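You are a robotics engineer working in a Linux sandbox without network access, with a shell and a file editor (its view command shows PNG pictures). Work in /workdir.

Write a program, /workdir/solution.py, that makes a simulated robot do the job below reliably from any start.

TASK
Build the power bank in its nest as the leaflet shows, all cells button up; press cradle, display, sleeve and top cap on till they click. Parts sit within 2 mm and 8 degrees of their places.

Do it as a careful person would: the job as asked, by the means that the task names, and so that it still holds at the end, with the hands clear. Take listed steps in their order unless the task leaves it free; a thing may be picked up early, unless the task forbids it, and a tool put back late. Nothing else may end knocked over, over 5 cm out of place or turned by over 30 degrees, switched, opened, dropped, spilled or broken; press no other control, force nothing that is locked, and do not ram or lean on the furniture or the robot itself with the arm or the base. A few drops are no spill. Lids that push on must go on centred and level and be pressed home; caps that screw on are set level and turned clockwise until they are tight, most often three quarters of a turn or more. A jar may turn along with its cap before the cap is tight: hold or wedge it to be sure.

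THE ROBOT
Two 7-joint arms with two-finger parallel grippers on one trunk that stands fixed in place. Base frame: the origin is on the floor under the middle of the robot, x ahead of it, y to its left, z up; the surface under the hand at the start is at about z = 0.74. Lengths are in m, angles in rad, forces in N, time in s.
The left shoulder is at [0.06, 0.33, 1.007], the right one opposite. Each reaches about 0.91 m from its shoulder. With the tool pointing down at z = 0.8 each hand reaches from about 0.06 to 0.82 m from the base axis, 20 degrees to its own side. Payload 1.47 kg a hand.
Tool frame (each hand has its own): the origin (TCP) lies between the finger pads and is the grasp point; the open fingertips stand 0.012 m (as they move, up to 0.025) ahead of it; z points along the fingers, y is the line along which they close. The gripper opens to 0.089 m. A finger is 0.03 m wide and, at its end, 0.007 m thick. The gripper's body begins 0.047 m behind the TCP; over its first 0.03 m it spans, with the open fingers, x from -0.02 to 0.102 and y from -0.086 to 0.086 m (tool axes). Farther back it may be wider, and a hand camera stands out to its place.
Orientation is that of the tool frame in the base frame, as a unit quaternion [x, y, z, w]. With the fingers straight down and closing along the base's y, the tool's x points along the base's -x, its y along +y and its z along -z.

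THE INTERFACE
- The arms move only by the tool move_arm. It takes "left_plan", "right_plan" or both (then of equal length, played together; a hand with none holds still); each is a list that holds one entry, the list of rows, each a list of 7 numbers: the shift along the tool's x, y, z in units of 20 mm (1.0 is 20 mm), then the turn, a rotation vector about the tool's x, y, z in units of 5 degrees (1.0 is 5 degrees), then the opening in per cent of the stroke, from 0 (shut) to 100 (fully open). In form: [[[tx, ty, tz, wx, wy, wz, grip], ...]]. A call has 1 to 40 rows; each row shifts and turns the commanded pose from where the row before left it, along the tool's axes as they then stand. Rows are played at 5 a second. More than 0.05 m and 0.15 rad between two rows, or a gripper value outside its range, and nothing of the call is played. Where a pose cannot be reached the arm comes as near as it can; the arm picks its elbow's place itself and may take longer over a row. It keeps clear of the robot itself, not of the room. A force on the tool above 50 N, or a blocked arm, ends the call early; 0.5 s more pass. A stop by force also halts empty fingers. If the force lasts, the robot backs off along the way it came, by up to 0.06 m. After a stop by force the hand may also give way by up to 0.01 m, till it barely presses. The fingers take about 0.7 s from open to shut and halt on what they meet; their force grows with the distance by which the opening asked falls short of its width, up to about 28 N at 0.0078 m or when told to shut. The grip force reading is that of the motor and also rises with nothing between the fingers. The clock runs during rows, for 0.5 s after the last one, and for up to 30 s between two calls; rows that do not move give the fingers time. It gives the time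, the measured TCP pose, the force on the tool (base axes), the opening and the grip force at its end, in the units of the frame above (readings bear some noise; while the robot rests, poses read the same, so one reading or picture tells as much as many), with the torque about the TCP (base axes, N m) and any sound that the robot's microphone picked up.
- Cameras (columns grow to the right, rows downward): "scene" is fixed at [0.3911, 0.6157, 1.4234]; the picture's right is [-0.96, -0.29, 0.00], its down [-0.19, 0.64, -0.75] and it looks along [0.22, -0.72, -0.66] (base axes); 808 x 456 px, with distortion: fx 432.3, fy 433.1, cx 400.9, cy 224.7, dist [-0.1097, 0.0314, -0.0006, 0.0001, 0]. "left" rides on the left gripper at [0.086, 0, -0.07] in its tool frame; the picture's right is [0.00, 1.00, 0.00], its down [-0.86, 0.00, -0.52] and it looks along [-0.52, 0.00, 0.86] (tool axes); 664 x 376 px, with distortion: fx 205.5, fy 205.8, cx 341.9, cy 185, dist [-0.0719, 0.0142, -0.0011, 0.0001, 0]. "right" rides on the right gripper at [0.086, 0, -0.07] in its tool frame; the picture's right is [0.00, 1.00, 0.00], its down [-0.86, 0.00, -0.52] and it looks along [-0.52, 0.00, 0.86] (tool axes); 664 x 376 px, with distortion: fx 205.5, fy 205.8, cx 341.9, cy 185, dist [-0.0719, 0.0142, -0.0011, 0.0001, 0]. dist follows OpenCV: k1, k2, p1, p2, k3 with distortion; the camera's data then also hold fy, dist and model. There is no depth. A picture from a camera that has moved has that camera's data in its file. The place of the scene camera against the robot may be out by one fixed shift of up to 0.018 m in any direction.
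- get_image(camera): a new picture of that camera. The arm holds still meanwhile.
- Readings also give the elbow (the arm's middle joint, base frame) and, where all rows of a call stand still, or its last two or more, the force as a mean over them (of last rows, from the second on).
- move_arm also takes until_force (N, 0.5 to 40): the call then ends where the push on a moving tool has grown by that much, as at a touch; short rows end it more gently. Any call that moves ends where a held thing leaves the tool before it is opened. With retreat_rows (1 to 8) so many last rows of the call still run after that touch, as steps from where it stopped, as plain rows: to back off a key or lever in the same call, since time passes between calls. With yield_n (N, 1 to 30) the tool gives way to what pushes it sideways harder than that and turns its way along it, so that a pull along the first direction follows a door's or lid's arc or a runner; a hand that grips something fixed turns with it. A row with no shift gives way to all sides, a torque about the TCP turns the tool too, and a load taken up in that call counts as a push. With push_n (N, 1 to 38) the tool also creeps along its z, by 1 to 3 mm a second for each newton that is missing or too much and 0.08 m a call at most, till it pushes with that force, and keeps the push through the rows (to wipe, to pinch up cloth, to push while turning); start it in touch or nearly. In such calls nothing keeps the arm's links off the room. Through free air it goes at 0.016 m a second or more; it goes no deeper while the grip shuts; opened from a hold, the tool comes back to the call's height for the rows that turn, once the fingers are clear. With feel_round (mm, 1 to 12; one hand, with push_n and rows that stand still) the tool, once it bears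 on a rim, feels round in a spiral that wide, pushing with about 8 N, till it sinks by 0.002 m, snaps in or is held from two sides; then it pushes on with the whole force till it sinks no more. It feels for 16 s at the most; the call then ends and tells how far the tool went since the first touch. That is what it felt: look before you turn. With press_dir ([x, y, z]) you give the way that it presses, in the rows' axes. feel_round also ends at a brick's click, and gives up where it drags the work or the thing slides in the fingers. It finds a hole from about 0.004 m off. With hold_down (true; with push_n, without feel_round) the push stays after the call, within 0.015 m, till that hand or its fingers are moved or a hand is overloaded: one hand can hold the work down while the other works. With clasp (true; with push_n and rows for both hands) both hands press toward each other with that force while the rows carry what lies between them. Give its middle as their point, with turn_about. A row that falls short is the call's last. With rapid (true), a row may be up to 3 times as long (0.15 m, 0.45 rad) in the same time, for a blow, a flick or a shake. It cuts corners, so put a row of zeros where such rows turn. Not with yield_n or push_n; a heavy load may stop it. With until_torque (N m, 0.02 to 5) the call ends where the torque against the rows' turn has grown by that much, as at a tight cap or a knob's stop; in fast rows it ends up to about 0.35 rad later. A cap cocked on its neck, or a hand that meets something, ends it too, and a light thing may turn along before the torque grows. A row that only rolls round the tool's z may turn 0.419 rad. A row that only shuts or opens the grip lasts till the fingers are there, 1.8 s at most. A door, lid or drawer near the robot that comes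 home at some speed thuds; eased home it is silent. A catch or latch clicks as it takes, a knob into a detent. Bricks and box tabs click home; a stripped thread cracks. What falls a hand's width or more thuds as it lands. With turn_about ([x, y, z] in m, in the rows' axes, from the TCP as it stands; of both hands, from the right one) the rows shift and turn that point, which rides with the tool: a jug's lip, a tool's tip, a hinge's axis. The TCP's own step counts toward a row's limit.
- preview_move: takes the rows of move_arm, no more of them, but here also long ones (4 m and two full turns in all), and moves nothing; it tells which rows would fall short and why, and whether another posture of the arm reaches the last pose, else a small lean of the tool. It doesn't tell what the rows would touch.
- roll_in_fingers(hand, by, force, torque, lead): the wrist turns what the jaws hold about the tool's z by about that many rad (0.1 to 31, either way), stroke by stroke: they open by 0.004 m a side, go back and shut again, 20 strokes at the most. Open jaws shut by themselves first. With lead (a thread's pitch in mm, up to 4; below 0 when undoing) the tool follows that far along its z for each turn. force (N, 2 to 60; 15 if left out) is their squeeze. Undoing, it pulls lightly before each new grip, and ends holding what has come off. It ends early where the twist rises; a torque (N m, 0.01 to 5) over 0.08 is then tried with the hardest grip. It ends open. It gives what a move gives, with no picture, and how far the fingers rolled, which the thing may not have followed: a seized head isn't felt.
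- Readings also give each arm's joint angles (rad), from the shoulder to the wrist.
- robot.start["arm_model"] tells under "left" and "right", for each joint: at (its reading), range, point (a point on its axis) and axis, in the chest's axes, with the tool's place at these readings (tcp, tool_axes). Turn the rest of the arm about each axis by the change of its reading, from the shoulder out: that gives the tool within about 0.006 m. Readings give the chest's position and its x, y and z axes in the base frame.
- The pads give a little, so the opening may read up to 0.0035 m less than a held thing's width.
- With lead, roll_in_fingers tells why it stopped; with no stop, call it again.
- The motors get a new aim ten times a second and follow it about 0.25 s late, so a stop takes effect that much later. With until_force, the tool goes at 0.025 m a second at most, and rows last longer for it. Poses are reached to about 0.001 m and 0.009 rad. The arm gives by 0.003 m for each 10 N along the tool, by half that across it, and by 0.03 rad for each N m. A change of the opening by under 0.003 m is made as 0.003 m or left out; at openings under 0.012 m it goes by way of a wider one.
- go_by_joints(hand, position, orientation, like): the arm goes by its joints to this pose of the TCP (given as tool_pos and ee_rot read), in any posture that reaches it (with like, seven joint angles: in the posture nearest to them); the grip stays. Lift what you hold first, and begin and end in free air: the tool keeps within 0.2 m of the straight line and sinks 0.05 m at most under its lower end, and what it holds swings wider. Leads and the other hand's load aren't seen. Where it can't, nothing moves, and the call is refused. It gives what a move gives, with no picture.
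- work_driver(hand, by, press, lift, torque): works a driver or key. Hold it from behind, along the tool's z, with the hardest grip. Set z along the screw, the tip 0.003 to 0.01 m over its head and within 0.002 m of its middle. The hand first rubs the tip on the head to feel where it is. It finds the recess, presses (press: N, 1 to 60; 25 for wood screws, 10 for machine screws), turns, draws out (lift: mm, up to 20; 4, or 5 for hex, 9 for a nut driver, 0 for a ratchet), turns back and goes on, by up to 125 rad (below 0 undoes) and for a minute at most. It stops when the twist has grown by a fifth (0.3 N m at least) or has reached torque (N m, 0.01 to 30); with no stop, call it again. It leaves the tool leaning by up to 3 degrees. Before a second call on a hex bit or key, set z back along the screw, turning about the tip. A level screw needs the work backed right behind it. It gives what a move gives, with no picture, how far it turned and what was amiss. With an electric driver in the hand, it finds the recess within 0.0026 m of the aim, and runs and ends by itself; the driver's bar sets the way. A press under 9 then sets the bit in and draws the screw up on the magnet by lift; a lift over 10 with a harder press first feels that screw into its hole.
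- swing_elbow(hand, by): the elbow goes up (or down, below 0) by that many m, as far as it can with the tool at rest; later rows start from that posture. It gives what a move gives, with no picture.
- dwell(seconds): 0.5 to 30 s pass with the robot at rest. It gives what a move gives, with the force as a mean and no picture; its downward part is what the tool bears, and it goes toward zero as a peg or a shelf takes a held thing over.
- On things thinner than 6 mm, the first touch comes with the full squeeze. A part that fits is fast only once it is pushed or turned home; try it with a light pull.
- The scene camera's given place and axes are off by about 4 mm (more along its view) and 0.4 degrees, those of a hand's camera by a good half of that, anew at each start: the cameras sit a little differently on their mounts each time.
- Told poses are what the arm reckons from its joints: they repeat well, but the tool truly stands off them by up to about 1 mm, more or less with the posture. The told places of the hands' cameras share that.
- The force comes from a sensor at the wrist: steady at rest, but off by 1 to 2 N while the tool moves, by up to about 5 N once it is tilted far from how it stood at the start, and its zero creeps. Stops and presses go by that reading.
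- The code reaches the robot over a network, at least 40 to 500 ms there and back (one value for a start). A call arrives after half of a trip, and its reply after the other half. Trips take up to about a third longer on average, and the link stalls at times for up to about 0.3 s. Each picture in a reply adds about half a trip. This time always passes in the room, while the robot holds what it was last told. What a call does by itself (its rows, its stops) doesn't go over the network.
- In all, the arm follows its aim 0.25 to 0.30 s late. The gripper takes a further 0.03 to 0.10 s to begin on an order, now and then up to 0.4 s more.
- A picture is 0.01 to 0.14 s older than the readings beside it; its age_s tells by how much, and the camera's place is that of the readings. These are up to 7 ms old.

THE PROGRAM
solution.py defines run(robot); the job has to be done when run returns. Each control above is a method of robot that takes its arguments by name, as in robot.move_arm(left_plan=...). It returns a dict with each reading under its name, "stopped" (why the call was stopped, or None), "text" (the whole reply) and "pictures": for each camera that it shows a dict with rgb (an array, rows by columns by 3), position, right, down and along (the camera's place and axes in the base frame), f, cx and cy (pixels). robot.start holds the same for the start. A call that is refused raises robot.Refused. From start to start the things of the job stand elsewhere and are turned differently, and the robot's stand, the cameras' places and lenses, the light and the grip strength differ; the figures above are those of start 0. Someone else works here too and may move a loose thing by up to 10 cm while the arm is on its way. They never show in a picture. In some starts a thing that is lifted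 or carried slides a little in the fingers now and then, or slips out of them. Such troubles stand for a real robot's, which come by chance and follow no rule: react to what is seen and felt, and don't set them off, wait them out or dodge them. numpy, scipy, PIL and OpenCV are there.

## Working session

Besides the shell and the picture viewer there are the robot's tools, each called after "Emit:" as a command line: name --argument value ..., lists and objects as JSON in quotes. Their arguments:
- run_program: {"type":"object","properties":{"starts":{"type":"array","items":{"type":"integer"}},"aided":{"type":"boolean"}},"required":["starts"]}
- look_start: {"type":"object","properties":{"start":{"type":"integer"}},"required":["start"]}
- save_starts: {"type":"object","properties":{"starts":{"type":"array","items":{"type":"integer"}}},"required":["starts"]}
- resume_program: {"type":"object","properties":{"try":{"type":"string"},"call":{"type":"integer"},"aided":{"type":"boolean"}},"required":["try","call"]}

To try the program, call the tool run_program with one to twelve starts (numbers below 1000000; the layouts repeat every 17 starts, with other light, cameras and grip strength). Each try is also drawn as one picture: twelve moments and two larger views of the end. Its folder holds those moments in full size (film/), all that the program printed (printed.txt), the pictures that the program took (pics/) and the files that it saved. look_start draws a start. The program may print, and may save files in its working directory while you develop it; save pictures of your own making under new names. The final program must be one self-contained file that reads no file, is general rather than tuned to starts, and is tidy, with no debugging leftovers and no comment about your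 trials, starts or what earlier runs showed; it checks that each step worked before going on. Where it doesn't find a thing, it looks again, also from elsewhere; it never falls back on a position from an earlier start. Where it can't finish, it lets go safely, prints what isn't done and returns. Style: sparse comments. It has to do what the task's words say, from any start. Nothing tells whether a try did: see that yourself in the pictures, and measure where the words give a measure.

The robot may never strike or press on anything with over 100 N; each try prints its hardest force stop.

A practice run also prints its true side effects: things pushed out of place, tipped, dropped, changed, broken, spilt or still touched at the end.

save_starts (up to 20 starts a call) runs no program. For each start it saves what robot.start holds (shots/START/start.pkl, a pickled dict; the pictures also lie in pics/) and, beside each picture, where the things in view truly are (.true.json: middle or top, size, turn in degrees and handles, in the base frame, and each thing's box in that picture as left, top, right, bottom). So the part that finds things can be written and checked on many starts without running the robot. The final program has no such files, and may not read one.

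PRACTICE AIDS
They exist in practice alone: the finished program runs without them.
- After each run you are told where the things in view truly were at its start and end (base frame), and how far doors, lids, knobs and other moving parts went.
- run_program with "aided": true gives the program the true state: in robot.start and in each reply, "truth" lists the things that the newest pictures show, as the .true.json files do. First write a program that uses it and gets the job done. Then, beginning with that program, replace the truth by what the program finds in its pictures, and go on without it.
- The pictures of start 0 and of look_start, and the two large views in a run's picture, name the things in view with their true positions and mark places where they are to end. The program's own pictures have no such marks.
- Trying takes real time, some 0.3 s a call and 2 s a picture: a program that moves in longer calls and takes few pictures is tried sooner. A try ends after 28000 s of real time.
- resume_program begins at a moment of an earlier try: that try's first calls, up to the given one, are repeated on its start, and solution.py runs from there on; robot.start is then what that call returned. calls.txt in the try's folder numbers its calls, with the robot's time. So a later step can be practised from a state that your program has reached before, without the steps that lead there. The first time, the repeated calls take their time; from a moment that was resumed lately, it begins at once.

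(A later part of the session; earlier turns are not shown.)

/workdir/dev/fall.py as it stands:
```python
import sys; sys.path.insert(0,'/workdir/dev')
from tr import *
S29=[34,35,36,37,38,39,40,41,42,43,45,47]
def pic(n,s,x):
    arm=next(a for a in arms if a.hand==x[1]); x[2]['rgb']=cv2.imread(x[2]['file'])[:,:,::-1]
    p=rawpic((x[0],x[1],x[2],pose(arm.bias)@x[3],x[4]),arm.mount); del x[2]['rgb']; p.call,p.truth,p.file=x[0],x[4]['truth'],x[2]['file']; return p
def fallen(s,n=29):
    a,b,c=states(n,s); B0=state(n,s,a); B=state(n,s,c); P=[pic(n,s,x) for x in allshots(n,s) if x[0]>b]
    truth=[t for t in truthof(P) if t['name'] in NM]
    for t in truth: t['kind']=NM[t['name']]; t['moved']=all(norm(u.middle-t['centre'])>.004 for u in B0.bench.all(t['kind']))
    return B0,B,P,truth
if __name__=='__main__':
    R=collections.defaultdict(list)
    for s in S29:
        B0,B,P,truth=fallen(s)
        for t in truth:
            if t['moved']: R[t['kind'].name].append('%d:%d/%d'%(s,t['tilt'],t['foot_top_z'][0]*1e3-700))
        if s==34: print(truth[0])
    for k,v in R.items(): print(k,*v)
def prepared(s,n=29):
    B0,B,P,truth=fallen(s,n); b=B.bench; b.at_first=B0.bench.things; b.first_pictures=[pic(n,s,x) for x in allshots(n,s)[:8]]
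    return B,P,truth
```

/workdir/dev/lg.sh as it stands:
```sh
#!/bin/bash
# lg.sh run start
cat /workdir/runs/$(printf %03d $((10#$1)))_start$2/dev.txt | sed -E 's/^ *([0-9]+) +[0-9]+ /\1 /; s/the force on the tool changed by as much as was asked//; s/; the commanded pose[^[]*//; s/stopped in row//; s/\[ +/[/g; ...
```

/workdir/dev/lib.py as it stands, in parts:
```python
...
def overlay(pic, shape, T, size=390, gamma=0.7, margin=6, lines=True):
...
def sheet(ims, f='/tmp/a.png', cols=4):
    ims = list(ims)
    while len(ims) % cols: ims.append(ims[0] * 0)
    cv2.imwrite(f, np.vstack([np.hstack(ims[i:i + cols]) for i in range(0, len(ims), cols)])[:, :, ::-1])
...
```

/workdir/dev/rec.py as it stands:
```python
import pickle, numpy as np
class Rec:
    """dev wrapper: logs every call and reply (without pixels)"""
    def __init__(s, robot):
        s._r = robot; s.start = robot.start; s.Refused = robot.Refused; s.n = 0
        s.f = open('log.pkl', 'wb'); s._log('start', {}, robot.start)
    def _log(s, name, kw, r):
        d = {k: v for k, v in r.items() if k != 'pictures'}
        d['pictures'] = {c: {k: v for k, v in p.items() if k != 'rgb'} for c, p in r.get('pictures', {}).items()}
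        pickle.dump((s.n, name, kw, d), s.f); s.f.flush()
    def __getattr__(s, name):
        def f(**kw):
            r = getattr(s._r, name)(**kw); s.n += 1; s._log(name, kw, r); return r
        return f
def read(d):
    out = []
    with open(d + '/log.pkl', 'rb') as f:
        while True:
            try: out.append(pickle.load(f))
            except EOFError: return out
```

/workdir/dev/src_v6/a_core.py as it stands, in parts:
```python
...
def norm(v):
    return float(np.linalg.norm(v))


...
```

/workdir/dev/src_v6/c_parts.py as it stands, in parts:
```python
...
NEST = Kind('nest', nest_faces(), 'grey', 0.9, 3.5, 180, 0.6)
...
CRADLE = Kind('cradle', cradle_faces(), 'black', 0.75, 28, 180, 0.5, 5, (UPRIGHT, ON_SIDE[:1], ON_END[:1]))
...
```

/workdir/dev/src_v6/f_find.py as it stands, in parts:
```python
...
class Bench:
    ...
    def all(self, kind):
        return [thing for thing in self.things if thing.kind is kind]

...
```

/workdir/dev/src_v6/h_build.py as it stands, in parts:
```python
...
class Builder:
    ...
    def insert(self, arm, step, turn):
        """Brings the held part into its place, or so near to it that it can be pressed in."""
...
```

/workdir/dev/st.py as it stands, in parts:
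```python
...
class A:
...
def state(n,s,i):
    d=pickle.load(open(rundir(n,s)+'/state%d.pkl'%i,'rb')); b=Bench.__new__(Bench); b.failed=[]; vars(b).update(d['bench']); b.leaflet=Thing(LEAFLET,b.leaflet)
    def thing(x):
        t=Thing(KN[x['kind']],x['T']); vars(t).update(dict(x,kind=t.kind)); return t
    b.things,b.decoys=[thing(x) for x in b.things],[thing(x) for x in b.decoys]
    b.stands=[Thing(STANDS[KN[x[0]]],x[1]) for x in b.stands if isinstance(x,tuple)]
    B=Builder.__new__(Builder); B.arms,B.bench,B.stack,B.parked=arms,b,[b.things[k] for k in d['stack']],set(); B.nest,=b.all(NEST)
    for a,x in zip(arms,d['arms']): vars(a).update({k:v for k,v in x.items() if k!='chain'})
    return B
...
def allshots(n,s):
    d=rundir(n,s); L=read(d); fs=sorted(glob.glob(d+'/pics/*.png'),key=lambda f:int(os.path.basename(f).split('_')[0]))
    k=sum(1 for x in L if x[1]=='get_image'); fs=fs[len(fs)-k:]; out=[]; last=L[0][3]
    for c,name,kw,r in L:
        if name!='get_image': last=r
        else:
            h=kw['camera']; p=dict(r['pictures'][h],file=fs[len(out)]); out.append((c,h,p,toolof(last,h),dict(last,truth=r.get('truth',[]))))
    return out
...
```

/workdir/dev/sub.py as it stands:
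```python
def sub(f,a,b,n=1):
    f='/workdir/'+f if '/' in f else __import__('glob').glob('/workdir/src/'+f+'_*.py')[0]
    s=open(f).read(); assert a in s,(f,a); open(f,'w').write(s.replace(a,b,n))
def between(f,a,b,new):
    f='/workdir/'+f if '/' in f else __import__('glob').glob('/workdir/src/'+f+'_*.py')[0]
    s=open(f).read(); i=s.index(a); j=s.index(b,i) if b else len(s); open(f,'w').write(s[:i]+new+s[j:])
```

```bash
cd /workdir && W=125 dev/lg.sh 031 64 | grep -v " push " | grep -n -B9 -A7 TROUBLE | cut -d- -f2- | head -120
```

```text
88 grasp right direct 0.7 [-2. -3.46 77.2] 0 18
93 sight cell 0.8 [0.09 0.08 -0.03 0. -0. 0.] [707.29 -72.41 778.53] 0.0 1
95 last look 0.52 [-0.14 0.34 -0.01 0.11 -0.03 0.]
97 gripped 18.0 [-0.33 -0.58 0.01] [-0.2 -0.1 0.1]
102 in hand cell [0.6 0.58 0.57 0.56] [-0.15 0.01 -0. -0.03 0.14 0.]
102 track cradle 0.67 [0.2 -0.29 0.04 -0.11] [-0.02 0.01 0.03]
104 in hand cell [0.52 0.5 0.5 0.48] [0.02 0.02 0. -0.1 0.23 -0.]
105 lower [0.17 0.29 1.9] [-0.2 -0.3 -0.5]
107 track cradle 0.52 [-3.05 2.89 0.05 -0.27] [-3.07 2.9 -0.25]
34:107 TROUBLE the cradle is not to be seen in the nest
141 HUNT cell True 0.66 [608.43 -49.78 792.09] 8 [607.77 -49.89 791.86] 8.2
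141 == STEP 2 cell cpu 56
141 grasp right direct 0.8 [0. -0. 77.2] 8 18
146 sight cell 0.59 [0.52 -1.17 -0. -0.85 0.01 0.] [607.57 -50.73 791.76] 8.0 2
148 last look 0.58 [-0.12 0.53 -0.03 0.11 -0.02 0.]
150 gripped 19.1 [0.38 -0.1 0.21] [0.7 -0.5 0.7]
155 in hand cell [0.44 0.42 0.42 0.4] [0.11 -0.1 0.01 -0.55 -0.05 -0.]
155 track cradle 0.65 [-0.3 0.01 0.02 0.01] [-0.31 0.02 0.04]
157 in hand cell [0.48 0.45 0.45 0.43] [0.14 -0.02 0.01 -0.66 0.07 -0.]
158 lower [-0.07 0.65 25.29] [0.2 0.1 0.9]
159 FEEL [-0.57 2.55 0.39] [0.5 -0.2 0.8] ): it sank and bears again, or is held fro
161 track cradle 0.52 [-3.13 2.04 0.07 -0.93] [-3.44 2.06 -0.9]
47:161 TROUBLE the cradle is not to be seen in the nest
195 HUNT cell True 0.55 [603.63 -50.19 778.82] 3 [607.56 -48.32 781.75] 6.0
195 == STEP 2 cell cpu 71
195 grasp right direct 0.8 [-0. -0. 77.2] 6 18
200 sight cell 0.42 [-1.11 0.92 0.32 -2.94 2.4 0.06] [610.09 -47.68 781.74] 8.9 2
202 last look 0.35 [0.21 -0.07 -0.01 0.01 0.11 -0.]
205 gripped 18.4 [0.16 2.75 -0.44] [1.2 -3. 0.9]
210 in hand cell [0.4 0.4 0.34 0.35] SWUNG [0.04 -0.04 0.28 0.03 -5.65 -0.]
-
278 track cradle 0.44 [-1.42 -1.52 0.01 0.33] [-1.9 -1.17 0.23]
278 inspect cell 0.7 [1.82 1. 0.64 -1.95 1.98 0.03]
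280 track cradle 0.61 [1.51 1.45 0.02 -0.03] [-0.4 0.29 0.21]
280 inspect cell 0.66 [0.16 -0.23 0.53 -0.35 -0.01 -0.]
280 == STEP 6 cell cpu 76
280 grasp right direct 0.3 [-0. 0. 77.2] 0 18
283 sight cell 0.81 [0.76 -0.63 -0.03 0. -0. -0.] [640.61 -248.6 778.53] 0.0 1
285 last look 0.56 [-0.22 0.15 -0.02 0.01 -0.07 0.]
287 gripped 18.0 [-0.22 0.49 -0.19] [0.4 -0.4 0.2]
104:289 TROUBLE the cell slipped out of the fingers
323 HUNT cell True 0.59 [621.33 -208.99 755.01] 90 [621.95 -209.11 754.98] 90.0
323 == STEP 6 cell cpu 89
323 grasp right direct 0.4 [-0. -0. 77.2] 0 18
326 sight cell 0.82 [0.79 -0.31 -0.02 0. 0. -0.] [660.49 -300.5 778.53] 0.0 1
328 last look 0.55 [-0.12 -0.38 0.01 0.08 -0.13 0.]
330 gripped 18.4 [-0.06 0.08 0.61] [0.5 0. 0.4]
335 in hand cell [0.59 0.56 0.56 0.54] [0.03 -0.05 0.01 0.53 0.06 0.]
-
409 in hand cell [0.56 0.54 0.53 0.52] [-0.07 0.09 0. -0.09 -0.16 -0.]
410 lower [-0.23 -0.34 15.05] [-0.2 -0.4 -0.3]
412 track cradle 0.64 [0.04 -0.05 0.01 -0.13] [-0.16 0.24 -0.22]
412 inspect cell 0.69 [0.2 -0.23 0.18 0.29 -0.1 0.]
412 == STEP 10 spacer cpu 109
412 grasp left direct 5.9 [0. 1.09 16.57] 10 83
415 sight spacer 0.86 [0.83 -0.08 -0.06 0. 0. -0.1] [743.89 64.68 755.7] 0.0 1
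417 last look 0.78 [0.53 -0.36 -0.32 -0.02 0.08 -0.02]
422 gripped 83.2 [0.29 0.2 -0.77] [0.8 -1.7 2.]
163:425 TROUBLE the spacer slipped out of the fingers
457 HUNT spacer True 0.77 [722.53 -4.32 756.51] 180 [722.07 -4.21 755.76] 180.0
457 == STEP 10 spacer cpu 133
457 grasp left STAGE 9.5 [-21.8 0. -15.84] 30 42
457 grasp right STAGE 1.3 [8. 0. 26.02] 0 42
462 sight spacer 0.79 [0.05 0.04 -0.04 0. -0. -0.07] [722.05 -4.15 755.8] 180.0 1
464 last look 0.64 [-0.09 0.61 0. -0.06 0.11 0.11]
469 gripped 42.5 [0.1 -0.37 -0.21] [-0.4 -0.5 0.3]
```

```bash
cd /workdir && cat src/g_plan.py
```

```text
# ---------------------------------------------------------------- choosing grasps

PITCHES = (0, 10, 20, 30, 45, 60, 90, 120, 135, 150, 180)
STANDOFF = shift(-0.04, 0, -0.09)
SIDES, ENDS, ALL_ROUND = np.eye(4), spin('z', 90), [spin('z', yaw) for yaw in range(0, 180, 15)]

# Where the jaws may close along y (mm): frame, half length, lowest and highest z, width, depth of a good bite, cost.
PINCHES = {
    PLATE: [(SIDES, 39, -1.8, 1, 38.4, 2.8, 0), (ENDS, 19, -1.8, 1, 79, 2.8, 3)],
    CRADLE: [(SIDES, 41, 0, 28, 42.3, 12, 0), (ENDS, 21, 0, 28, 83, 12, 4)],
    CELL: [(frame, 0, 0, 64.2, 18.4, 12, 0) for frame in ALL_ROUND],
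    SPACER: [(SIDES, 41, 0, 10.4, 42.3, 8, 0), (ENDS, 20, 0, 10.4, 83, 8, 4)],
    BAR: [(SIDES, 7, 1, 7.6, 2.1, 4.8, 0), (ENDS, 5, -2, 1.2, 78.3, 3.2, 15)],
    BOARD: [(SIDES, 38, -4, 1.7, 36.8, 5.7, 0), (shift(-0.026), 7, 4, 11.8, 22.7, 7, 9)],
    DISPLAY: [(SIDES, 12, 0, 9.5, 14, 6, 0), (ENDS, 7, 0, 9.5, 24, 6, 0.2)],
    BUTTON: [(frame, 0, 0, 10, 8.7, 6.5, 0) for frame in ALL_ROUND],
    SLEEVE: [(SIDES, 43, 0, 82, 46.8, 20, 0), (shift(z=0.041) @ spin('x', 90), 43, -23, 23, 82, 15, 4)]
            + [(shift(x) @ ENDS, 22, 0, 82, 1.8, 9, 30) for x in (-0.0429, 0.0429)],
    CAP: [(SIDES, 43, 4, 13, 46.8, 7, 0)],
}


@functools.cache
def holds(kind):
    """Ways to hold a kind: tool poses in its frame, jaw widths, and costs that favour a deep, central bite."""
    found = []
    for frame, half, low, high, width, depth, price in PINCHES[kind]:
        x, z = (a.ravel() for a in np.meshgrid(np.arange(-half, half + 0.1), np.arange(high, low - 0.2, -0.1)))
        wanted = ((np.abs(x) < 14.5) & (z > high - depth)).sum()
        for pitch in {wrap(sign * p) for p in PITCHES for sign in (-1, 1)}:
            turn = downward((0, 0, 0), 0, pitch)
            across, along = x * turn[0, 0] + z * turn[2, 0], x * turn[0, 2] + z * turn[2, 2]
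            for middle in high * turn[2, 0] + np.arange(-100, 101, 4):
                under = np.flatnonzero(np.abs(across - middle) < (14.5 if half else 12.5))
                under = under[np.argsort(along[under])]
                for bite in (1, 0.7, 0.45):
                    touched = under[:int(bite * wanted)]
                    if len(touched) == int(bite * wanted):
                        cost = (price + 8 * (1 - bite) ** 2 + (x[touched].mean() / 12) ** 2
                                + ((across[touched].mean() - middle) / 12) ** 2)
                        tip = max(along[touched[-1]], along[touched[0]] + 2.7)
                        tool = frame @ turn @ shift(middle * MM, 0, tip * MM - tip_ahead(width * MM))
                        found += [(tool @ flip, width * MM, cost) for flip in (np.eye(4), np.diag([-1, -1, 1, 1]))]
    return [np.array(column) for column in zip(*found)]


@functools.cache
def gripper_boxes(opening):
    """Lowest and highest corners of boxes round the gripper, in the tool's frame."""
    y, tip = opening / 2 / MM, tip_ahead(opening) / MM
    jaw = [(16, y, y + 7, -38, 0), (8, y + 7, y + 14.2, -48, -7.8), (16, y + 2, y + 19, -55, -38),
           (16, y + 2, y + 31, -75, -43), (16, 13, y + 42, -80, -52)]
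    boxes = [((-x, min(s * y0, s * y1), tip + z0), (x, max(s * y0, s * y1), tip + z1))
             for x, y0, y1, z0, z1 in jaw for s in (-1, 1)]
    boxes += [((-22, -50, -77), (22, 50, -47)), ((-62, -50, -290), (68, 50, -75)), ((68, -22, -110), (118, 22, -58))]
    return np.array(boxes) * MM


def gripper_corners(tool, opening):
    return apply(tool, gripper_boxes(opening)[:, list(itertools.product((0, 1), repeat=3)), range(3)].reshape(-1, 3))


def clearance(tool, opening, points):
    boxes = gripper_boxes(opening)
    points = apply(inv(tool), points)
    points = points[((points > boxes.min((0, 1)) - 0.02) & (points < boxes.max((0, 1)) + 0.02)).all(1)][:, None]
    outside = np.maximum(boxes[:, 0] - points, points - boxes[:, 1]).clip(0)
    return np.sqrt(np.einsum('ijk,ijk->ij', outside, outside).min(initial=0.02 ** 2))


def apart(*grasps):
    """How near the grippers come to each other when they share a thing, at the most."""
    a, b = (grasp.hold[:3, :3].T for grasp in grasps)
    axes = np.r_[a, b, np.cross(a[:, None], b).reshape(-1, 3)]
    axes /= np.linalg.norm(axes, axis=1, keepdims=True) + 1e-6
    a, b = (np.r_[gripper_corners(grasp.hold, grasp.width), gripper_corners(grasp.hold, grasp.opening)]
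            .reshape(-1, 8, 3) @ axes.T for grasp in grasps)
    return np.maximum(a.min(1)[:, None] - b.max(1), b.min(1) - a.max(1)[:, None]).max(2).min()


def backed_off(tool, opening, kind, T):
    """The tool drawn back along its fingers until they are over the thing at T."""
    tips = gripper_corners(tool, opening)[:16, 2].min()
    return tool @ shift(z=(apply(T, kind.shape.corners)[:, 2].max() + 0.007 - tips) / tool[2, 2])


def wrist_cost(joints):
    return 0.5 * (joints[6] / 2) ** 4 + 0.1 * joints[6] ** 2


def cost_of(grasps):
    return sum(grasp.cost for grasp in grasps) if grasps else np.inf


Grasp = collections.namedtuple('Grasp', 'cost arm hold width opening goal')


class Planner:
    """Chooses how to take a thing that lies at T."""

    def __init__(self, bench, arms, thing, T=None):
        self.bench, self.arms, self.thing, self.kind = bench, arms, thing, thing.kind
        self.T, self.ceiling, self.strains = thing.T if T is None else T, bench.ceiling(thing), {}
        others = [other for other in bench.things + [bench.leaflet] if other is not thing]
        others += [stand for stand in bench.stands if norm((stand.T - self.T)[:3, 3]) > 4 * MM]
        self.points = dots_of(others)

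    def crowding(self, T, hold, opening, least):
        """Cost of the gripper's way to the thing at T; infinite if it comes nearer to anything than `least`."""
        tool = T @ hold
        corners, away = gripper_corners(tool, opening), backed_off(tool, opening, self.kind, T)
        floor = (corners[:, 2] - self.bench.ground(corners[:, :2], margin=0.012)).min()
        if floor < 0.4 * MM or not self.bench.has_room_for(away) or clearance(hold, opening, dots(self.kind)) < 1.2 * MM:
            return np.inf
        points, room = self.points[np.abs(self.points - tool[:3, 3] + 0.08 * tool[:3, 2]).max(1) < 0.22], np.inf
        for stage in (tool, (tool + away) / 2, away, raised(away, 0.025)):
            room = min(room, clearance(stage, opening, points))
            if room < least:
                return np.inf
        return 4 * ramp(room, 6 * least, 0) ** 2 + 2 * ramp(floor, 3 * MM, 0) ** 2

    def strain(self, arm, T, hold):
        """Cost of the arm's posture at a hold, and high enough over it to carry the thing."""
        tool = T @ hold
        key = arm, *np.round(tool[:3] * (20, 20, 20, 100)).flat
        if key not in self.strains:
            rise = self.ceiling - apply(T, self.kind.shape.corners)[:, 2].min()
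            across = -arm.side * (tool[1, 3] - 0.15 * tool[1, 2])
            joints = arm.chain.solve(raised(tool, max(rise, 0) + 0.015)) if across < 0.17 else None
            failed = sum(norm(offsets(inv(other) @ tool)) < 25 for other in self.bench.failed)
            self.strains[key] = np.inf if joints is None or arm.chain.solve(tool) is None else (
                wrist_cost(joints) + 0.3 * joints[4] ** 2 + ramp(across, -0.15, 0.15) + failed ** 3)
        return self.strains[key]

    def ranked(self, *places):
        """The holds that lean little at all these places, each with its width and cost, the cheapest first."""
        poses, widths, costs = holds(self.kind)
        for place in places:
            lean = np.degrees(np.arccos(np.clip(-poses[:, :3, 2] @ place[2, :3], -1, 1)))
            costs = np.where((lean < 62) & (np.abs(poses[:, :3, 1] @ place[2, :3]) < 0.7),
                             costs + (lean / (22 if place is self.T else 18)) ** 2 + 5 * (lean > 52), np.inf)
        return [(poses[i], widths[i], costs[i]) for i in np.argsort(costs)[:1500] if costs[i] < np.inf]

    def squeeze(self, hold, width):
        """Cost of getting the open jaws round the thing where it lies, and their opening."""
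        openings = min(width + 0.011, STROKE), min(width + 0.005, STROKE)
        return min((self.crowding(self.T, hold, opening, 1.5 * MM) + 0.7 * i, opening) for i, opening in enumerate(openings))

    def best(self, goals, drop=0.0):
        """A cheap grasp that brings the thing to one of the goals, which all have the same side up."""
        best = Grasp(np.inf, *[None] * 5)
        for tried, (hold, width, cost) in enumerate(self.ranked(self.T, goals[0]) if goals else ()):
            if cost + 0.7 + tried / 400 >= best.cost:
                break
            if cost + 0.3 + min(self.strain(arm, self.T, hold) for arm in self.arms) >= best.cost:
                continue
            squeeze, opening = self.squeeze(hold, width)
            for arm, goal in itertools.product(self.arms, goals):
                total = cost + squeeze + self.strain(arm, self.T, hold)
                total += self.strain(arm, goal, hold) if total < best.cost else 0
                total += self.crowding(raised(goal, drop), hold, width + 0.004, 0.4 * MM) if total < best.cost else 0
                if total < best.cost:
                    best = Grasp(total, arm, hold, width, opening, goal)
        return [best] if best.arm else []

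    def takings(self):
        """Grasps of the thing where it is, whatever becomes of it."""
        for arm in self.arms:
            if arm.load is self.thing:
                return [Grasp(0, arm, inv(arm.held), arm.width, min(arm.width + 0.006, STROKE), None)]
        found = []
        for hold, width, cost in self.ranked(self.T):
            if len(found) < 250 and min(self.strain(arm, self.T, hold) for arm in self.arms) < np.inf:
                squeeze, opening = self.squeeze(hold, width)
                grasps = [Grasp(cost + squeeze + self.strain(arm, self.T, hold), arm, hold, width, opening, None)
                          for arm in self.arms]
                found += [grasp for grasp in grasps if grasp.cost < np.inf]
        return sorted(found, key=lambda grasp: grasp.cost)

    def meeting(self, first, second):
        """Cost and pose of the thing in the air where both hands can hold it."""
        key = first.arm, *np.round(np.r_[first.hold[:3, :3], second.hold[:3, :3]], 2).flat
        if key not in self.strains:
            line = unit(first.hold[:3, 2] - second.hold[:3, 2]) * second.arm.side
            turn = pose(R=Rotation.align_vectors([(0, 1, 0)], [line])[0].as_matrix())
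            options = []
            for roll in range(0, 360, 30):
                T = shift(0.43, 0, self.ceiling) @ spin('y', roll) @ turn @ pose(-self.kind.shape.middle)
                rise = 0.03 + self.ceiling - min(gripper_corners(T @ g.hold, g.opening)[:, 2].min() for g in (first, second))
                T, cost = raised(T, rise), 10 * rise
                for grasp, back in itertools.product((first, second), (np.eye(4), STANDOFF)):
                    joints = grasp.arm.chain.solve(T @ grasp.hold @ back) if cost < np.inf else None
                    cost += np.inf if joints is None else wrist_cost(joints) / 2 + 3 * max((T @ grasp.hold)[2, 2], 0)
                options.append((cost, T))
            self.strains[key] = min(options, key=lambda option: option[0])
        return self.strains[key]

    def relay(self, goals, drop=0.0):
        """Two grasps that bring the thing to one of the goals by passing it from hand to hand."""
        firsts, best, limit = self.takings(), [], np.inf
        for hold, width, cost in self.ranked(goals[0])[:200] if firsts and goals else ():
            cost += 2 * min(cost, 3)
            for arm in self.arms if cost + firsts[0].cost + 2 < limit else ():
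                extra, i = min((self.strain(arm, goal, hold)
                                + self.crowding(raised(goal, drop), hold, width + 0.004, 0.4 * MM), i)
                               for i, goal in enumerate(goals))
                second = Grasp(cost + extra, arm, hold, width, min(width + 0.011, STROKE), goals[i])
                for first in firsts:
                    facing = -first.hold[:3, 2] @ hold[:3, 2]
                    total = first.cost + second.cost + 2 * (1 - facing)
                    if first.arm is arm or facing < -0.1 or total + 1 >= limit or (room := apart(first, second)) < MM:
                        continue
                    strain, meeting = self.meeting(first, second)
                    total += strain + 5 * ramp(room, 6 * MM, 0) ** 2
                    if total < limit:
                        best, limit = [first._replace(cost=total - second.cost, goal=meeting), second], total
        return best

    def free_places(self, rest):
        """Poses on bare parts of the mat that are easy to reach, with the given side up."""
        size = np.abs(rest[:3, :3]) @ self.kind.size
        if not self.kind.period and abs(rest[2, 2]) < 0.1:
            size[2] = self.kind.size[0]
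        radius = norm(size[:2]) / 2
        spots = np.array(list(itertools.product(*(np.arange(a + radius + 0.005, b - radius, 0.01)
                                                  for a, b in self.bench.mat.T))))
        room = cKDTree(self.points[:, :2]).query(spots)[0] - radius
        worth = np.minimum(room, 0.04) - 0.1 * np.linalg.norm(spots - (0.52, self.T[1, 3] / 2), axis=1)
        worth[(room < 0.004) | (spots[:, 0] > 0.69)] = -np.inf
        if abs(self.T[1, 3]) > 0.15 or len(self.arms) == 1:
            worth[spots[:, 1] * (self.arms[0].side if len(self.arms) == 1 else np.sign(self.T[1, 3])) < -0.1] = -np.inf
        places = []
        while len(places) < 48 and worth.max() > -np.inf:
            spot = spots[worth.argmax()]
            worth[np.linalg.norm(spots - spot, axis=1) < 0.06] = -np.inf
            middle = shift(*spot, self.bench.table + MAT + size[2] / 2)
            places += [middle @ spin('z', yaw) @ rest @ pose(-self.kind.shape.middle) for yaw in range(0, 360, 30)]
        return places

    def free_stands(self):
        others = [other for other in self.bench.all(self.kind) if other is not self.thing]
        return [stand.T @ spin('z', yaw) for stand in self.bench.stands for yaw in (0, 180)
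                if stand.kind is STANDS.get(self.kind) and all(norm(t.middle - stand.middle) > 0.015 for t in others)]
```

```bash
cd /workdir && cat dev/truth.py; W=125 dev/lg.sh 031 64 | grep -v " push " | awk '$1>=60 && $1<=88'; python3 dev/truth.py 31 64 80 280 cradle plate base | head -40
```

```text
import sys,glob; sys.path.insert(0,'/workdir/dev')
from rec import read
L=read(glob.glob('/workdir/runs/%03d_start%s'%(int(sys.argv[1]),sys.argv[2]))[0]); last=None
for c,n,kw,r in L:
    if n=='get_image' and int(sys.argv[3])<=c<=int(sys.argv[4]):
        x=[(t['name'].split()[-1],t['centre'],t['yaw'],t['tilt'],t['foot_top_z']) for t in r.get('truth',[]) if any(k in t['name'] for k in sys.argv[5:])]
        if x!=last: print(c,*x)
        last=x
61 in hand contact plate [0.6 0.57 0.57 0.55] [-0. -0.01 -0.02 0.03 -0.26 -0.05]
62 lower [0.13 -0.48 2.13] [-0.3 -0.3 -0.1]
64 track base 0.8 [0.2 -0.33 -0.03 0.02] [-0.01 -0.24 0.01]
64 inspect contact plate 0.72 [-0.2 0.25 -0.31 -0.03 0.71 -0.31]
64 == STEP 1 cradle cpu 38
64 grasp left direct 1.4 [-0. 0. 39.72] 0 42
69 sight cradle 0.66 [0.38 -0.5 -0.02 -0. -0. -0.16] [644.49 72.65 759.89] 0.0 1
71 last look 0.68 [0.09 0.2 -0.39 -0.03 0.11 0.06]
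74 gripped 42.5 [0.29 -0.33 0.24] [-0.1 0.4 0.]
77 in hand cradle [0.71 0.69 0.69 0.67] [0.01 -0.05 0.27 -0.05 -0.02 -0.12]
77 track base 0.74 [-0.21 0.55 0.1 0.13] [-0.22 0.31 0.14]
79 in hand cradle [0.65 0.62 0.62 0.6] [0.06 0.04 0.06 -0.06 0.03 -0.01]
80 lower [0.21 -0.33 1.17] [-0.4 0.4 0.6]
86 >>> heard: snap
88 == STEP 2 cell cpu 40
88 grasp right direct 0.7 [-2. -3.46 77.2] 0 18
93 ('plate', [0.62, -0.085, 0.757], -90.0, 0, [0.756, 0.759]) ('cradle', [0.62, -0.085, 0.77], -90.0, 0, [0.756, 0.784])
161 ('plate', [0.619, -0.084, 0.757], -90.0, 0, [0.756, 0.759]) ('cradle', [0.62, -0.084, 0.77], -90.0, 0, [0.756, 0.784])
210 ('plate', [0.619, -0.084, 0.757], -90.0, 0, [0.756, 0.759]) ('cradle', [0.62, -0.085, 0.77], -90.0, 0, [0.756, 0.784])
215 ('plate', [0.62, -0.084, 0.757], -90.0, 0, [0.756, 0.759]) ('cradle', [0.62, -0.084, 0.77], -90.0, 0, [0.756, 0.784])
```

```bash
cd /workdir && W=125 dev/lg.sh 031 64 | grep -v " push " | awk '$1>=205 && $1<=412' | grep -v "in hand\|last look\|gripped"; cat dev/lib.py | head -80
```

```text
210 track cradle 0.62 [0.23 -0.33 0.01 0.03] [-0.09 -0.31 0.06]
213 lower [0.91 0.33 15.48] [0.5 -0.2 0.5]
215 track cradle 0.53 [-0.5 0.35 0.01 -0.05] [-0.58 0.04 0.02]
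215 inspect cell 0.36 [-0.99 0.48 -0.39 -0.55 -1.24 -0.01]
215 == STEP 3 cell cpu 73
215 grasp right direct 0.5 [0. -0. 77.2] 0 18
216 >>> heard: thud, thud, thud
218 sight cell 0.8 [0.61 -0.31 -0.02 0. -0. -0.] [626.41 -189.53 778.54] 0.0 1
230 track cradle 0.59 [-0.32 -0.13 0.03 -0.5] [-0.91 -0.09 -0.48]
233 lower [-0.08 0.3 1.88] [0.5 -0.8 -0.1]
235 track cradle 0.68 [-0. 0.4 0.09 0.33] [-0.91 0.31 -0.15]
235 inspect cell 0.56 [0.85 -0.48 0.17 1.01 2.45 -0.02]
235 == STEP 4 cell cpu 74
235 grasp right direct 1.2 [-1.14 -1.98 77.18] 10 18
238 sight cell 0.84 [0.25 0.1 -0.02 0. 0. -0.] [716.2 -16.56 778.54] 0.0 1
247 track cradle 0.65 [0.81 -0.25 -0.01 -0.05] [-0.09 0.06 -0.2]
250 lower [-0.04 -0.25 12.58] [0.4 -0.3 -0.1]
252 track cradle 0.46 [-2.55 0.61 0.01 -0.41] [-2.64 0.68 -0.62]
252 inspect cell 0.69 [2.37 -0.4 0.64 0.56 2.94 -0.01]
254 track cradle 0.51 [0.53 -0.75 -0. -0.] [-2.12 -0.08 -0.62]
254 inspect cell 0.58 [2.54 0.04 -0.68 0.11 2.69 -0.]
257 TOUCH [-0.04 0.32 -0.28] [0.5 -0.4 0.6]
257 == STEP 5 cell cpu 75
257 grasp right direct 1.5 [-2.21 0.59 77.18] 10 18
261 sight cell 0.84 [0.03 0.12 -0.02 0. -0. 0.] [759.06 -130.32 778.54] 0.0 1
273 track cradle 0.62 [1.64 0.44 -0.01 0.52] [-0.48 0.34 -0.1]
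276 lower [-0.43 -0.39 13.28] [0.3 -0.4 -0.2]
278 track cradle 0.44 [-1.42 -1.52 0.01 0.33] [-1.9 -1.17 0.23]
278 inspect cell 0.7 [1.82 1. 0.64 -1.95 1.98 0.03]
280 track cradle 0.61 [1.51 1.45 0.02 -0.03] [-0.4 0.29 0.21]
280 inspect cell 0.66 [0.16 -0.23 0.53 -0.35 -0.01 -0.]
280 == STEP 6 cell cpu 76
280 grasp right direct 0.3 [-0. 0. 77.2] 0 18
283 sight cell 0.81 [0.76 -0.63 -0.03 0. -0. -0.] [640.61 -248.6 778.53] 0.0 1
289 TROUBLE the cell slipped out of the fingers
323 HUNT cell True 0.59 [621.33 -208.99 755.01] 90 [621.95 -209.11 754.98] 90.0
323 == STEP 6 cell cpu 89
323 grasp right direct 0.4 [-0. -0. 77.2] 0 18
326 sight cell 0.82 [0.79 -0.31 -0.02 0. 0. -0.] [660.49 -300.5 778.53] 0.0 1
335 track cradle 0.63 [0.39 -0.07 0.01 0.04] [-0. 0.22 0.24]
338 lower [0.27 0.05 15.7] [0.3 -0.1 0.2]
340 track cradle 0.57 [-0.02 -0.12 0.01 0.06] [-0.03 0.11 0.3]
340 inspect cell 0.75 [-0.41 0.12 -0.34 -0.04 -0.48 -0.]
340 == STEP 7 cell cpu 90
340 grasp right direct 1.1 [-1.98 1.14 77.18] 10 18
345 sight cell 0.7 [1.47 0.91 0.04 0.95 -0.54 0.] [783.61 -319.94 778.59] 1.1 2
347 BOTH 0.62 [-0.38 -0.77 0.21 0.32 -0.23 0.]
356 track cradle 0.6 [-0.25 0.42 -0.03 -0.28] [-0.27 0.53 0.02]
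359 lower [-0.12 0.02 14.34] [0.2 -0.4 -0.4]
361 track cradle 0.56 [0.23 -0.46 -0.01 -0.01] [-0.04 0.07 0.01]
361 inspect cell 0.7 [0.26 -0.01 0.09 -0.02 0.32 0.]
361 == STEP 8 cell cpu 90
361 grasp right direct 0.3 [0. -0. 77.2] 0 18
364 sight cell 0.79 [0.92 -0.27 -0.01 0. -0. -0.] [643.38 -391.61 778.55] 0.0 1
374 track cradle 0.61 [-0.39 0.25 -0.01 0.02] [-0.44 0.32 0.03]
377 lower [0.31 -0.53 14.8] [-0.1 -0.4 0.3]
379 track cradle 0.7 [0.11 -0.31 -0.01 -0.11] [-0.33 0. -0.07]
379 inspect cell 0.7 [0.07 -0.08 0.02 0.3 -1.34 0.]
379 == STEP 9 cell cpu 91
379 grasp right direct 3.6 [22.3 0. 28.2] 0 18
379 grasp left direct 4.0 [-1.62 -1.62 77.18] 10 18
382 sight cell 0.62 [-0.02 0.26 -0.21 -0.05 0. 0.] [622.3 -209.19 754.97] 90.0 1
394 offered 0.68 [-1.01 -1.3 -0.19 -0.51 0.11 -0.09] [-0.8 -0.9 0.5]
396 offered 0.67 [0.06 0.13 -0.3 0.2 -0.17 0.04] [-0.8 -0.7 0.6]
398 taken True [-0.2 -1.2 1.6]
400 received 0.71 [0.17 0.02 0.39 0.4 0.13 0.07]
407 track cradle 0.61 [0.13 0.29 -0.01 -0.01] [-0.2 0.29 -0.09]
410 lower [-0.23 -0.34 15.05] [-0.2 -0.4 -0.3]
412 track cradle 0.64 [0.04 -0.05 0.01 -0.13] [-0.16 0.24 -0.22]
412 inspect cell 0.69 [0.2 -0.23 0.18 0.29 -0.1 0.]
412 == STEP 10 spacer cpu 109
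412 grasp left direct 5.9 [0. 1.09 16.57] 10 83
import glob, json, sys, time, pickle, os
os.environ.setdefault('OPENBLAS_NUM_THREADS', '1')
for _f in sorted(glob.glob('/workdir/src/*.py')): exec(compile(open(_f).read(), _f, 'exec'))
def log(*a, quiet=False):
    if not quiet or os.environ.get('V'): print(*a)
np.set_printoptions(precision=3, suppress=True, linewidth=220)
cv2.setNumThreads(1)
from rec import read
def told(p):
    U, _, Vt = np.linalg.svd(np.array([p['right'], p['down'], p['along']]).T)
    return pose(p['position'], U @ Vt)
def rundir(n, s=None): return glob.glob('/workdir/runs/%03d_%s' % (n, '*' if s is None else 'start%d' % s))[0]
def shots(n, s=None):
    """[(call, hand, data, tool pose, reply)] of a logged run"""
    d = rundir(n, s); L = read(d); fs = [f for f in sorted(glob.glob(d + '/pics/*.png'), key=lambda f: int(os.path.basename(f).split('_')[0]))]
    k = sum(1 for x in L if x[1] == 'get_image'); fs = fs[len(fs) - k:]
    out = []; last = L[0][3]
    for c, name, kw, r in L:
        if 'left_tool_pos' in r: last = r
        if name == 'get_image':
            h = kw['camera']; p = dict(r['pictures'][h]); p['file'] = fs[len(out)]; p['rgb'] = cv2.imread(p['file'])[:, :, ::-1]
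            out.append((c, h, p, pose(last[h + '_tool_pos'], Rotation.from_quat(last[h + '_ee_rot']).as_matrix()) if h != 'scene' else None, last))
    return out
def six(T): return np.r_[T[:3, 3] * 1e3, np.degrees(rotvec(T))].round(2)
def overlay(pic, shape, T, size=390, gamma=0.7, margin=6, lines=True):
    w = Window(pic, shape, T, 1.0, margin); z = size / max(w.width, w.height)
    w = Window(pic, shape, T, z, int(margin * z))
    im = (255 * (w.image.clip(0, 255) / 255) ** (gamma / GAMMA)).astype(np.uint8)
    idx, _ = rasterize(apply(w.view @ T, shape.quads), w.focal, w.cx - .5, w.cy - .5, w.width, w.height)
    g = np.r_[shape.group, -1][idx]; e = np.zeros(g.shape, bool); e[:, :-1] |= g[:, 1:] != g[:, :-1]; e[:-1] |= g[1:] != g[:-1]
    if lines: im[e] = 0.4 * im[e] + 0.6 * np.array([255, 0, 255])
    out = np.zeros((size, size, 3), np.uint8); im = im[:size, :size]; out[:im.shape[0], :im.shape[1]] = im
    return out
def sheet(ims, f='/tmp/a.png', cols=4):
    ims = list(ims)
    while len(ims) % cols: ims.append(ims[0] * 0)
    cv2.imwrite(f, np.vstack([np.hstack(ims[i:i + cols]) for i in range(0, len(ims), cols)])[:, :, ::-1])
def tune(fn, obs, names, iters=6, leeway=(3, 3, 3, 3, 3, 3), fixed={}):
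    """fit the dimensions of fn jointly with one pose per picture"""
    import inspect
    P = {k: v.default for k, v in inspect.signature(fn).parameters.items()}; P.update(fixed)
    obs = [[p, T, T] for p, T in obs]
    for it in range(iters):
        sh = Shape(fn(**P)); n = len(sh.shades)
        alts = [[Shape(fn(**{**P, k: P[k] + s * 0.2})) for s in (-1, 1)] for k in names]
        H = np.eye(len(names)) * 3.0; g = np.zeros(len(names)); sc = []
        for o in obs:
            m = fit(sh, o[1], [o[0]], leeway, zooms=(0.5, 1.0) if it == 0 else (1.0,)); o[1] = T = m.T; sc.append(m.score)
            w = Window(o[0], sh, T); r = w.compare(sh, T, False)
            share = w.coverage(w.render(sh, T)[0], n + 2); body = share[..., :n].sum(2) > .5
            around = (w.valid & ~grow(body, 2)).astype(np.float32)[..., None] + 1e-4
            ground = blur(w.image * around, 2.) / blur(around, 2.); used = w.valid & grow(body, 5); gate = used[..., None].astype(np.float32)
            gain = ((blur(w.image.mean(2), 1.5)[used, None].clip(0) + 1.5) / 255) ** (1 / GAMMA - 1) / GAMMA
            def res(s, T):
                a = blur(w.coverage(w.render(s, T)[0], n + 2), .6); d = (w.image - a[..., :n] @ (255 * (r['colours'] / 255) ** GAMMA) - a[..., n:n + 1] * ground) * gate
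                return ((blur(d, .6) - .85 * blur(d, 2.5))[used] * gain).ravel()
            r0 = res(sh, T); wt = 1 / (1 + r0 ** 2 / (9 * np.median(r0 ** 2) + 30))
            J = [(res(b, T) - res(a, T)) / 0.4 for a, b in alts]
            for i in range(6):
                d = np.eye(6)[i] * (0.2e-3 if i < 3 else np.radians(.4))
                J.append((res(sh, T @ twist(d)) - res(sh, T @ twist(-d))) / (0.4 if i < 3 else .8))
            J = np.array(J).T; v = 4 * (wt * r0 ** 2).mean(); A = J.T @ (J * wt[:, None]) / v; b = J.T @ (wt * r0) / v; k = len(names)
            Ai = np.linalg.inv(A[k:, k:] + np.diag(1 / np.maximum(leeway, 1e-4) ** 2))
            H += A[:k, :k] - A[:k, k:] @ Ai @ A[k:, :k]; g += b[:k] - A[:k, k:] @ Ai @ b[k:]
        d = (-1.3 * np.linalg.solve(H, g)).clip(-.7, .7)
        for k, x in zip(names, d): P[k] = round(float(P[k] + x), 3)
    print(fn.__name__, 'score', np.round(sc, 2), 'last step', np.abs(d).max().round(2), '\n  ', ', '.join('%s=%.2f(%.2f)' % (k, P[k], s) for k, s in zip(names, np.sqrt(np.diag(np.linalg.inv(H))))))
    return Shape(fn(**P)), obs
def zoomed(im, size=390, gm=.6):
    z = size / max(im.shape[:2]); im = (255 * (cv2.resize(np.ascontiguousarray(im).astype(np.uint8), None, fx=z, fy=z, interpolation=cv2.INTER_CUBIC) / 255.) ** gm).astype(np.uint8)[:size, :size]
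    o = np.zeros((size, size, 3), np.uint8); o[:im.shape[0], :im.shape[1]] = im; return o
os.system('rm -f /tmp/a.png')
U6 = np.repeat([1e-3, np.pi / 180], 3)
def rawpic(s, mount=CAMERA):
    C = told(s[2]); tool = pose(s[3][:3, 3], C[:3, :3] @ CAMERA[:3, :3].T)
    return Picture(s[2], tool, mount, s[4][s[1] + '_opening'])
def log6(T): return np.r_[T[:3, 3], rotvec(T)]
def fingercal(ss):
    out = []
    for s in ss:
```

```bash
cd /workdir && cat > /tmp/e.py <<'EOF'
import sys; sys.path.insert(0,'/workdir/dev')
from sub import *
sub('dev/st.py',"    b.stands=[","    b.at_first=[thing(x) for x in getattr(b,'at_first',[])]\n    b.stands=[")
sub('dev/st.py',"B.nest,=b.all(NEST)","B.nest,=b.all(NEST); B.handled=None")
EOF
python3 /tmp/e.py; cat dev/tr.py; cat > /tmp/v.py <<'EOF'
import sys; sys.path.insert(0,'/workdir/dev')
from fall import *
ims=[]
B=state(31,64,88)
for c in (104,107,141,161,200,205,210,215):
    x=[x for x in allshots(31,64) if x[0]<=c][-1]; p=pic(31,64,x); print(x[0],[(t['centre'],t['tilt']) for t in p.truth if 'lith' in t['name'] and norm(np.subtract(t['centre'][:2],(.61,-.054)))<.03])
    ims.append(overlay(p,CRADLE.shape,B.stack[-1].T,300,margin=25))
sheet(ims)
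EOF
python3 /tmp/v.py
```

```text
import sys; sys.path.insert(0,'/workdir/dev')
from st import *
def states(n,s): return sorted(int(re.findall(r'state(\d+)',f)[0]) for f in glob.glob(rundir(n,s)+'/state*.pkl'))
@functools.cache
def robs(n,s): return rawobs(rundir(n,s))
def scene(n,s,c,last=True):
    """builder as it was at the observation of call c, the observed thing, the picture"""
    i=max(k for k in states(n,s) if k<c); B=state(n,s,i); x=next(x for x in allshots(n,s) if x[0]==c); arm=next(a for a in arms if a.hand==x[1])
    x[2]['rgb']=cv2.imread(x[2]['file'])[:,:,::-1]; p=rawpic((x[0],x[1],x[2],pose(arm.bias)@x[3],x[4]),arm.mount); del x[2]['rgb']; p.call,p.truth,p.file=c,x[4]['truth'],x[2]['file']
    os_=[o for o in robs(n,s) if o['call']==c]; o=os_[0]; others=list(o['others']); thing=None
    for t in B.bench.things:
        if thing is None and t.kind.name==o['kind'] and (not others or others[0][0]!=t.kind.name or t not in B.stack and norm(others[0][1]-t.T)>.004): thing=t; t.T=o['T']
        else: t.T=others.pop(0)[1]
    return B,thing,p,arm
def lines(n,s,pat):
    return [(int(l.split()[0]),l) for l in open(rundir(n,s)+'/dev.txt') if re.search(pat,l)]
def whole(things,T):
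    return Shape([(c,t.kind.name+sh) for t in things for c,(_,sh) in zip(apply(inv(T)@t.T,t.kind.shape.quads)/MM,t.kind.shape.faces)])
104 [([0.61, -0.054, 0.86], 1)]
107 [([0.61, -0.054, 0.791], 0)]
141 [([0.61, -0.054, 0.791], 0)]
161 [([0.61, -0.054, 0.791], 0)]
200 [([0.61, -0.054, 0.791], 0)]
202 [([0.61, -0.054, 0.791], 0)]
210 []
215 []
```

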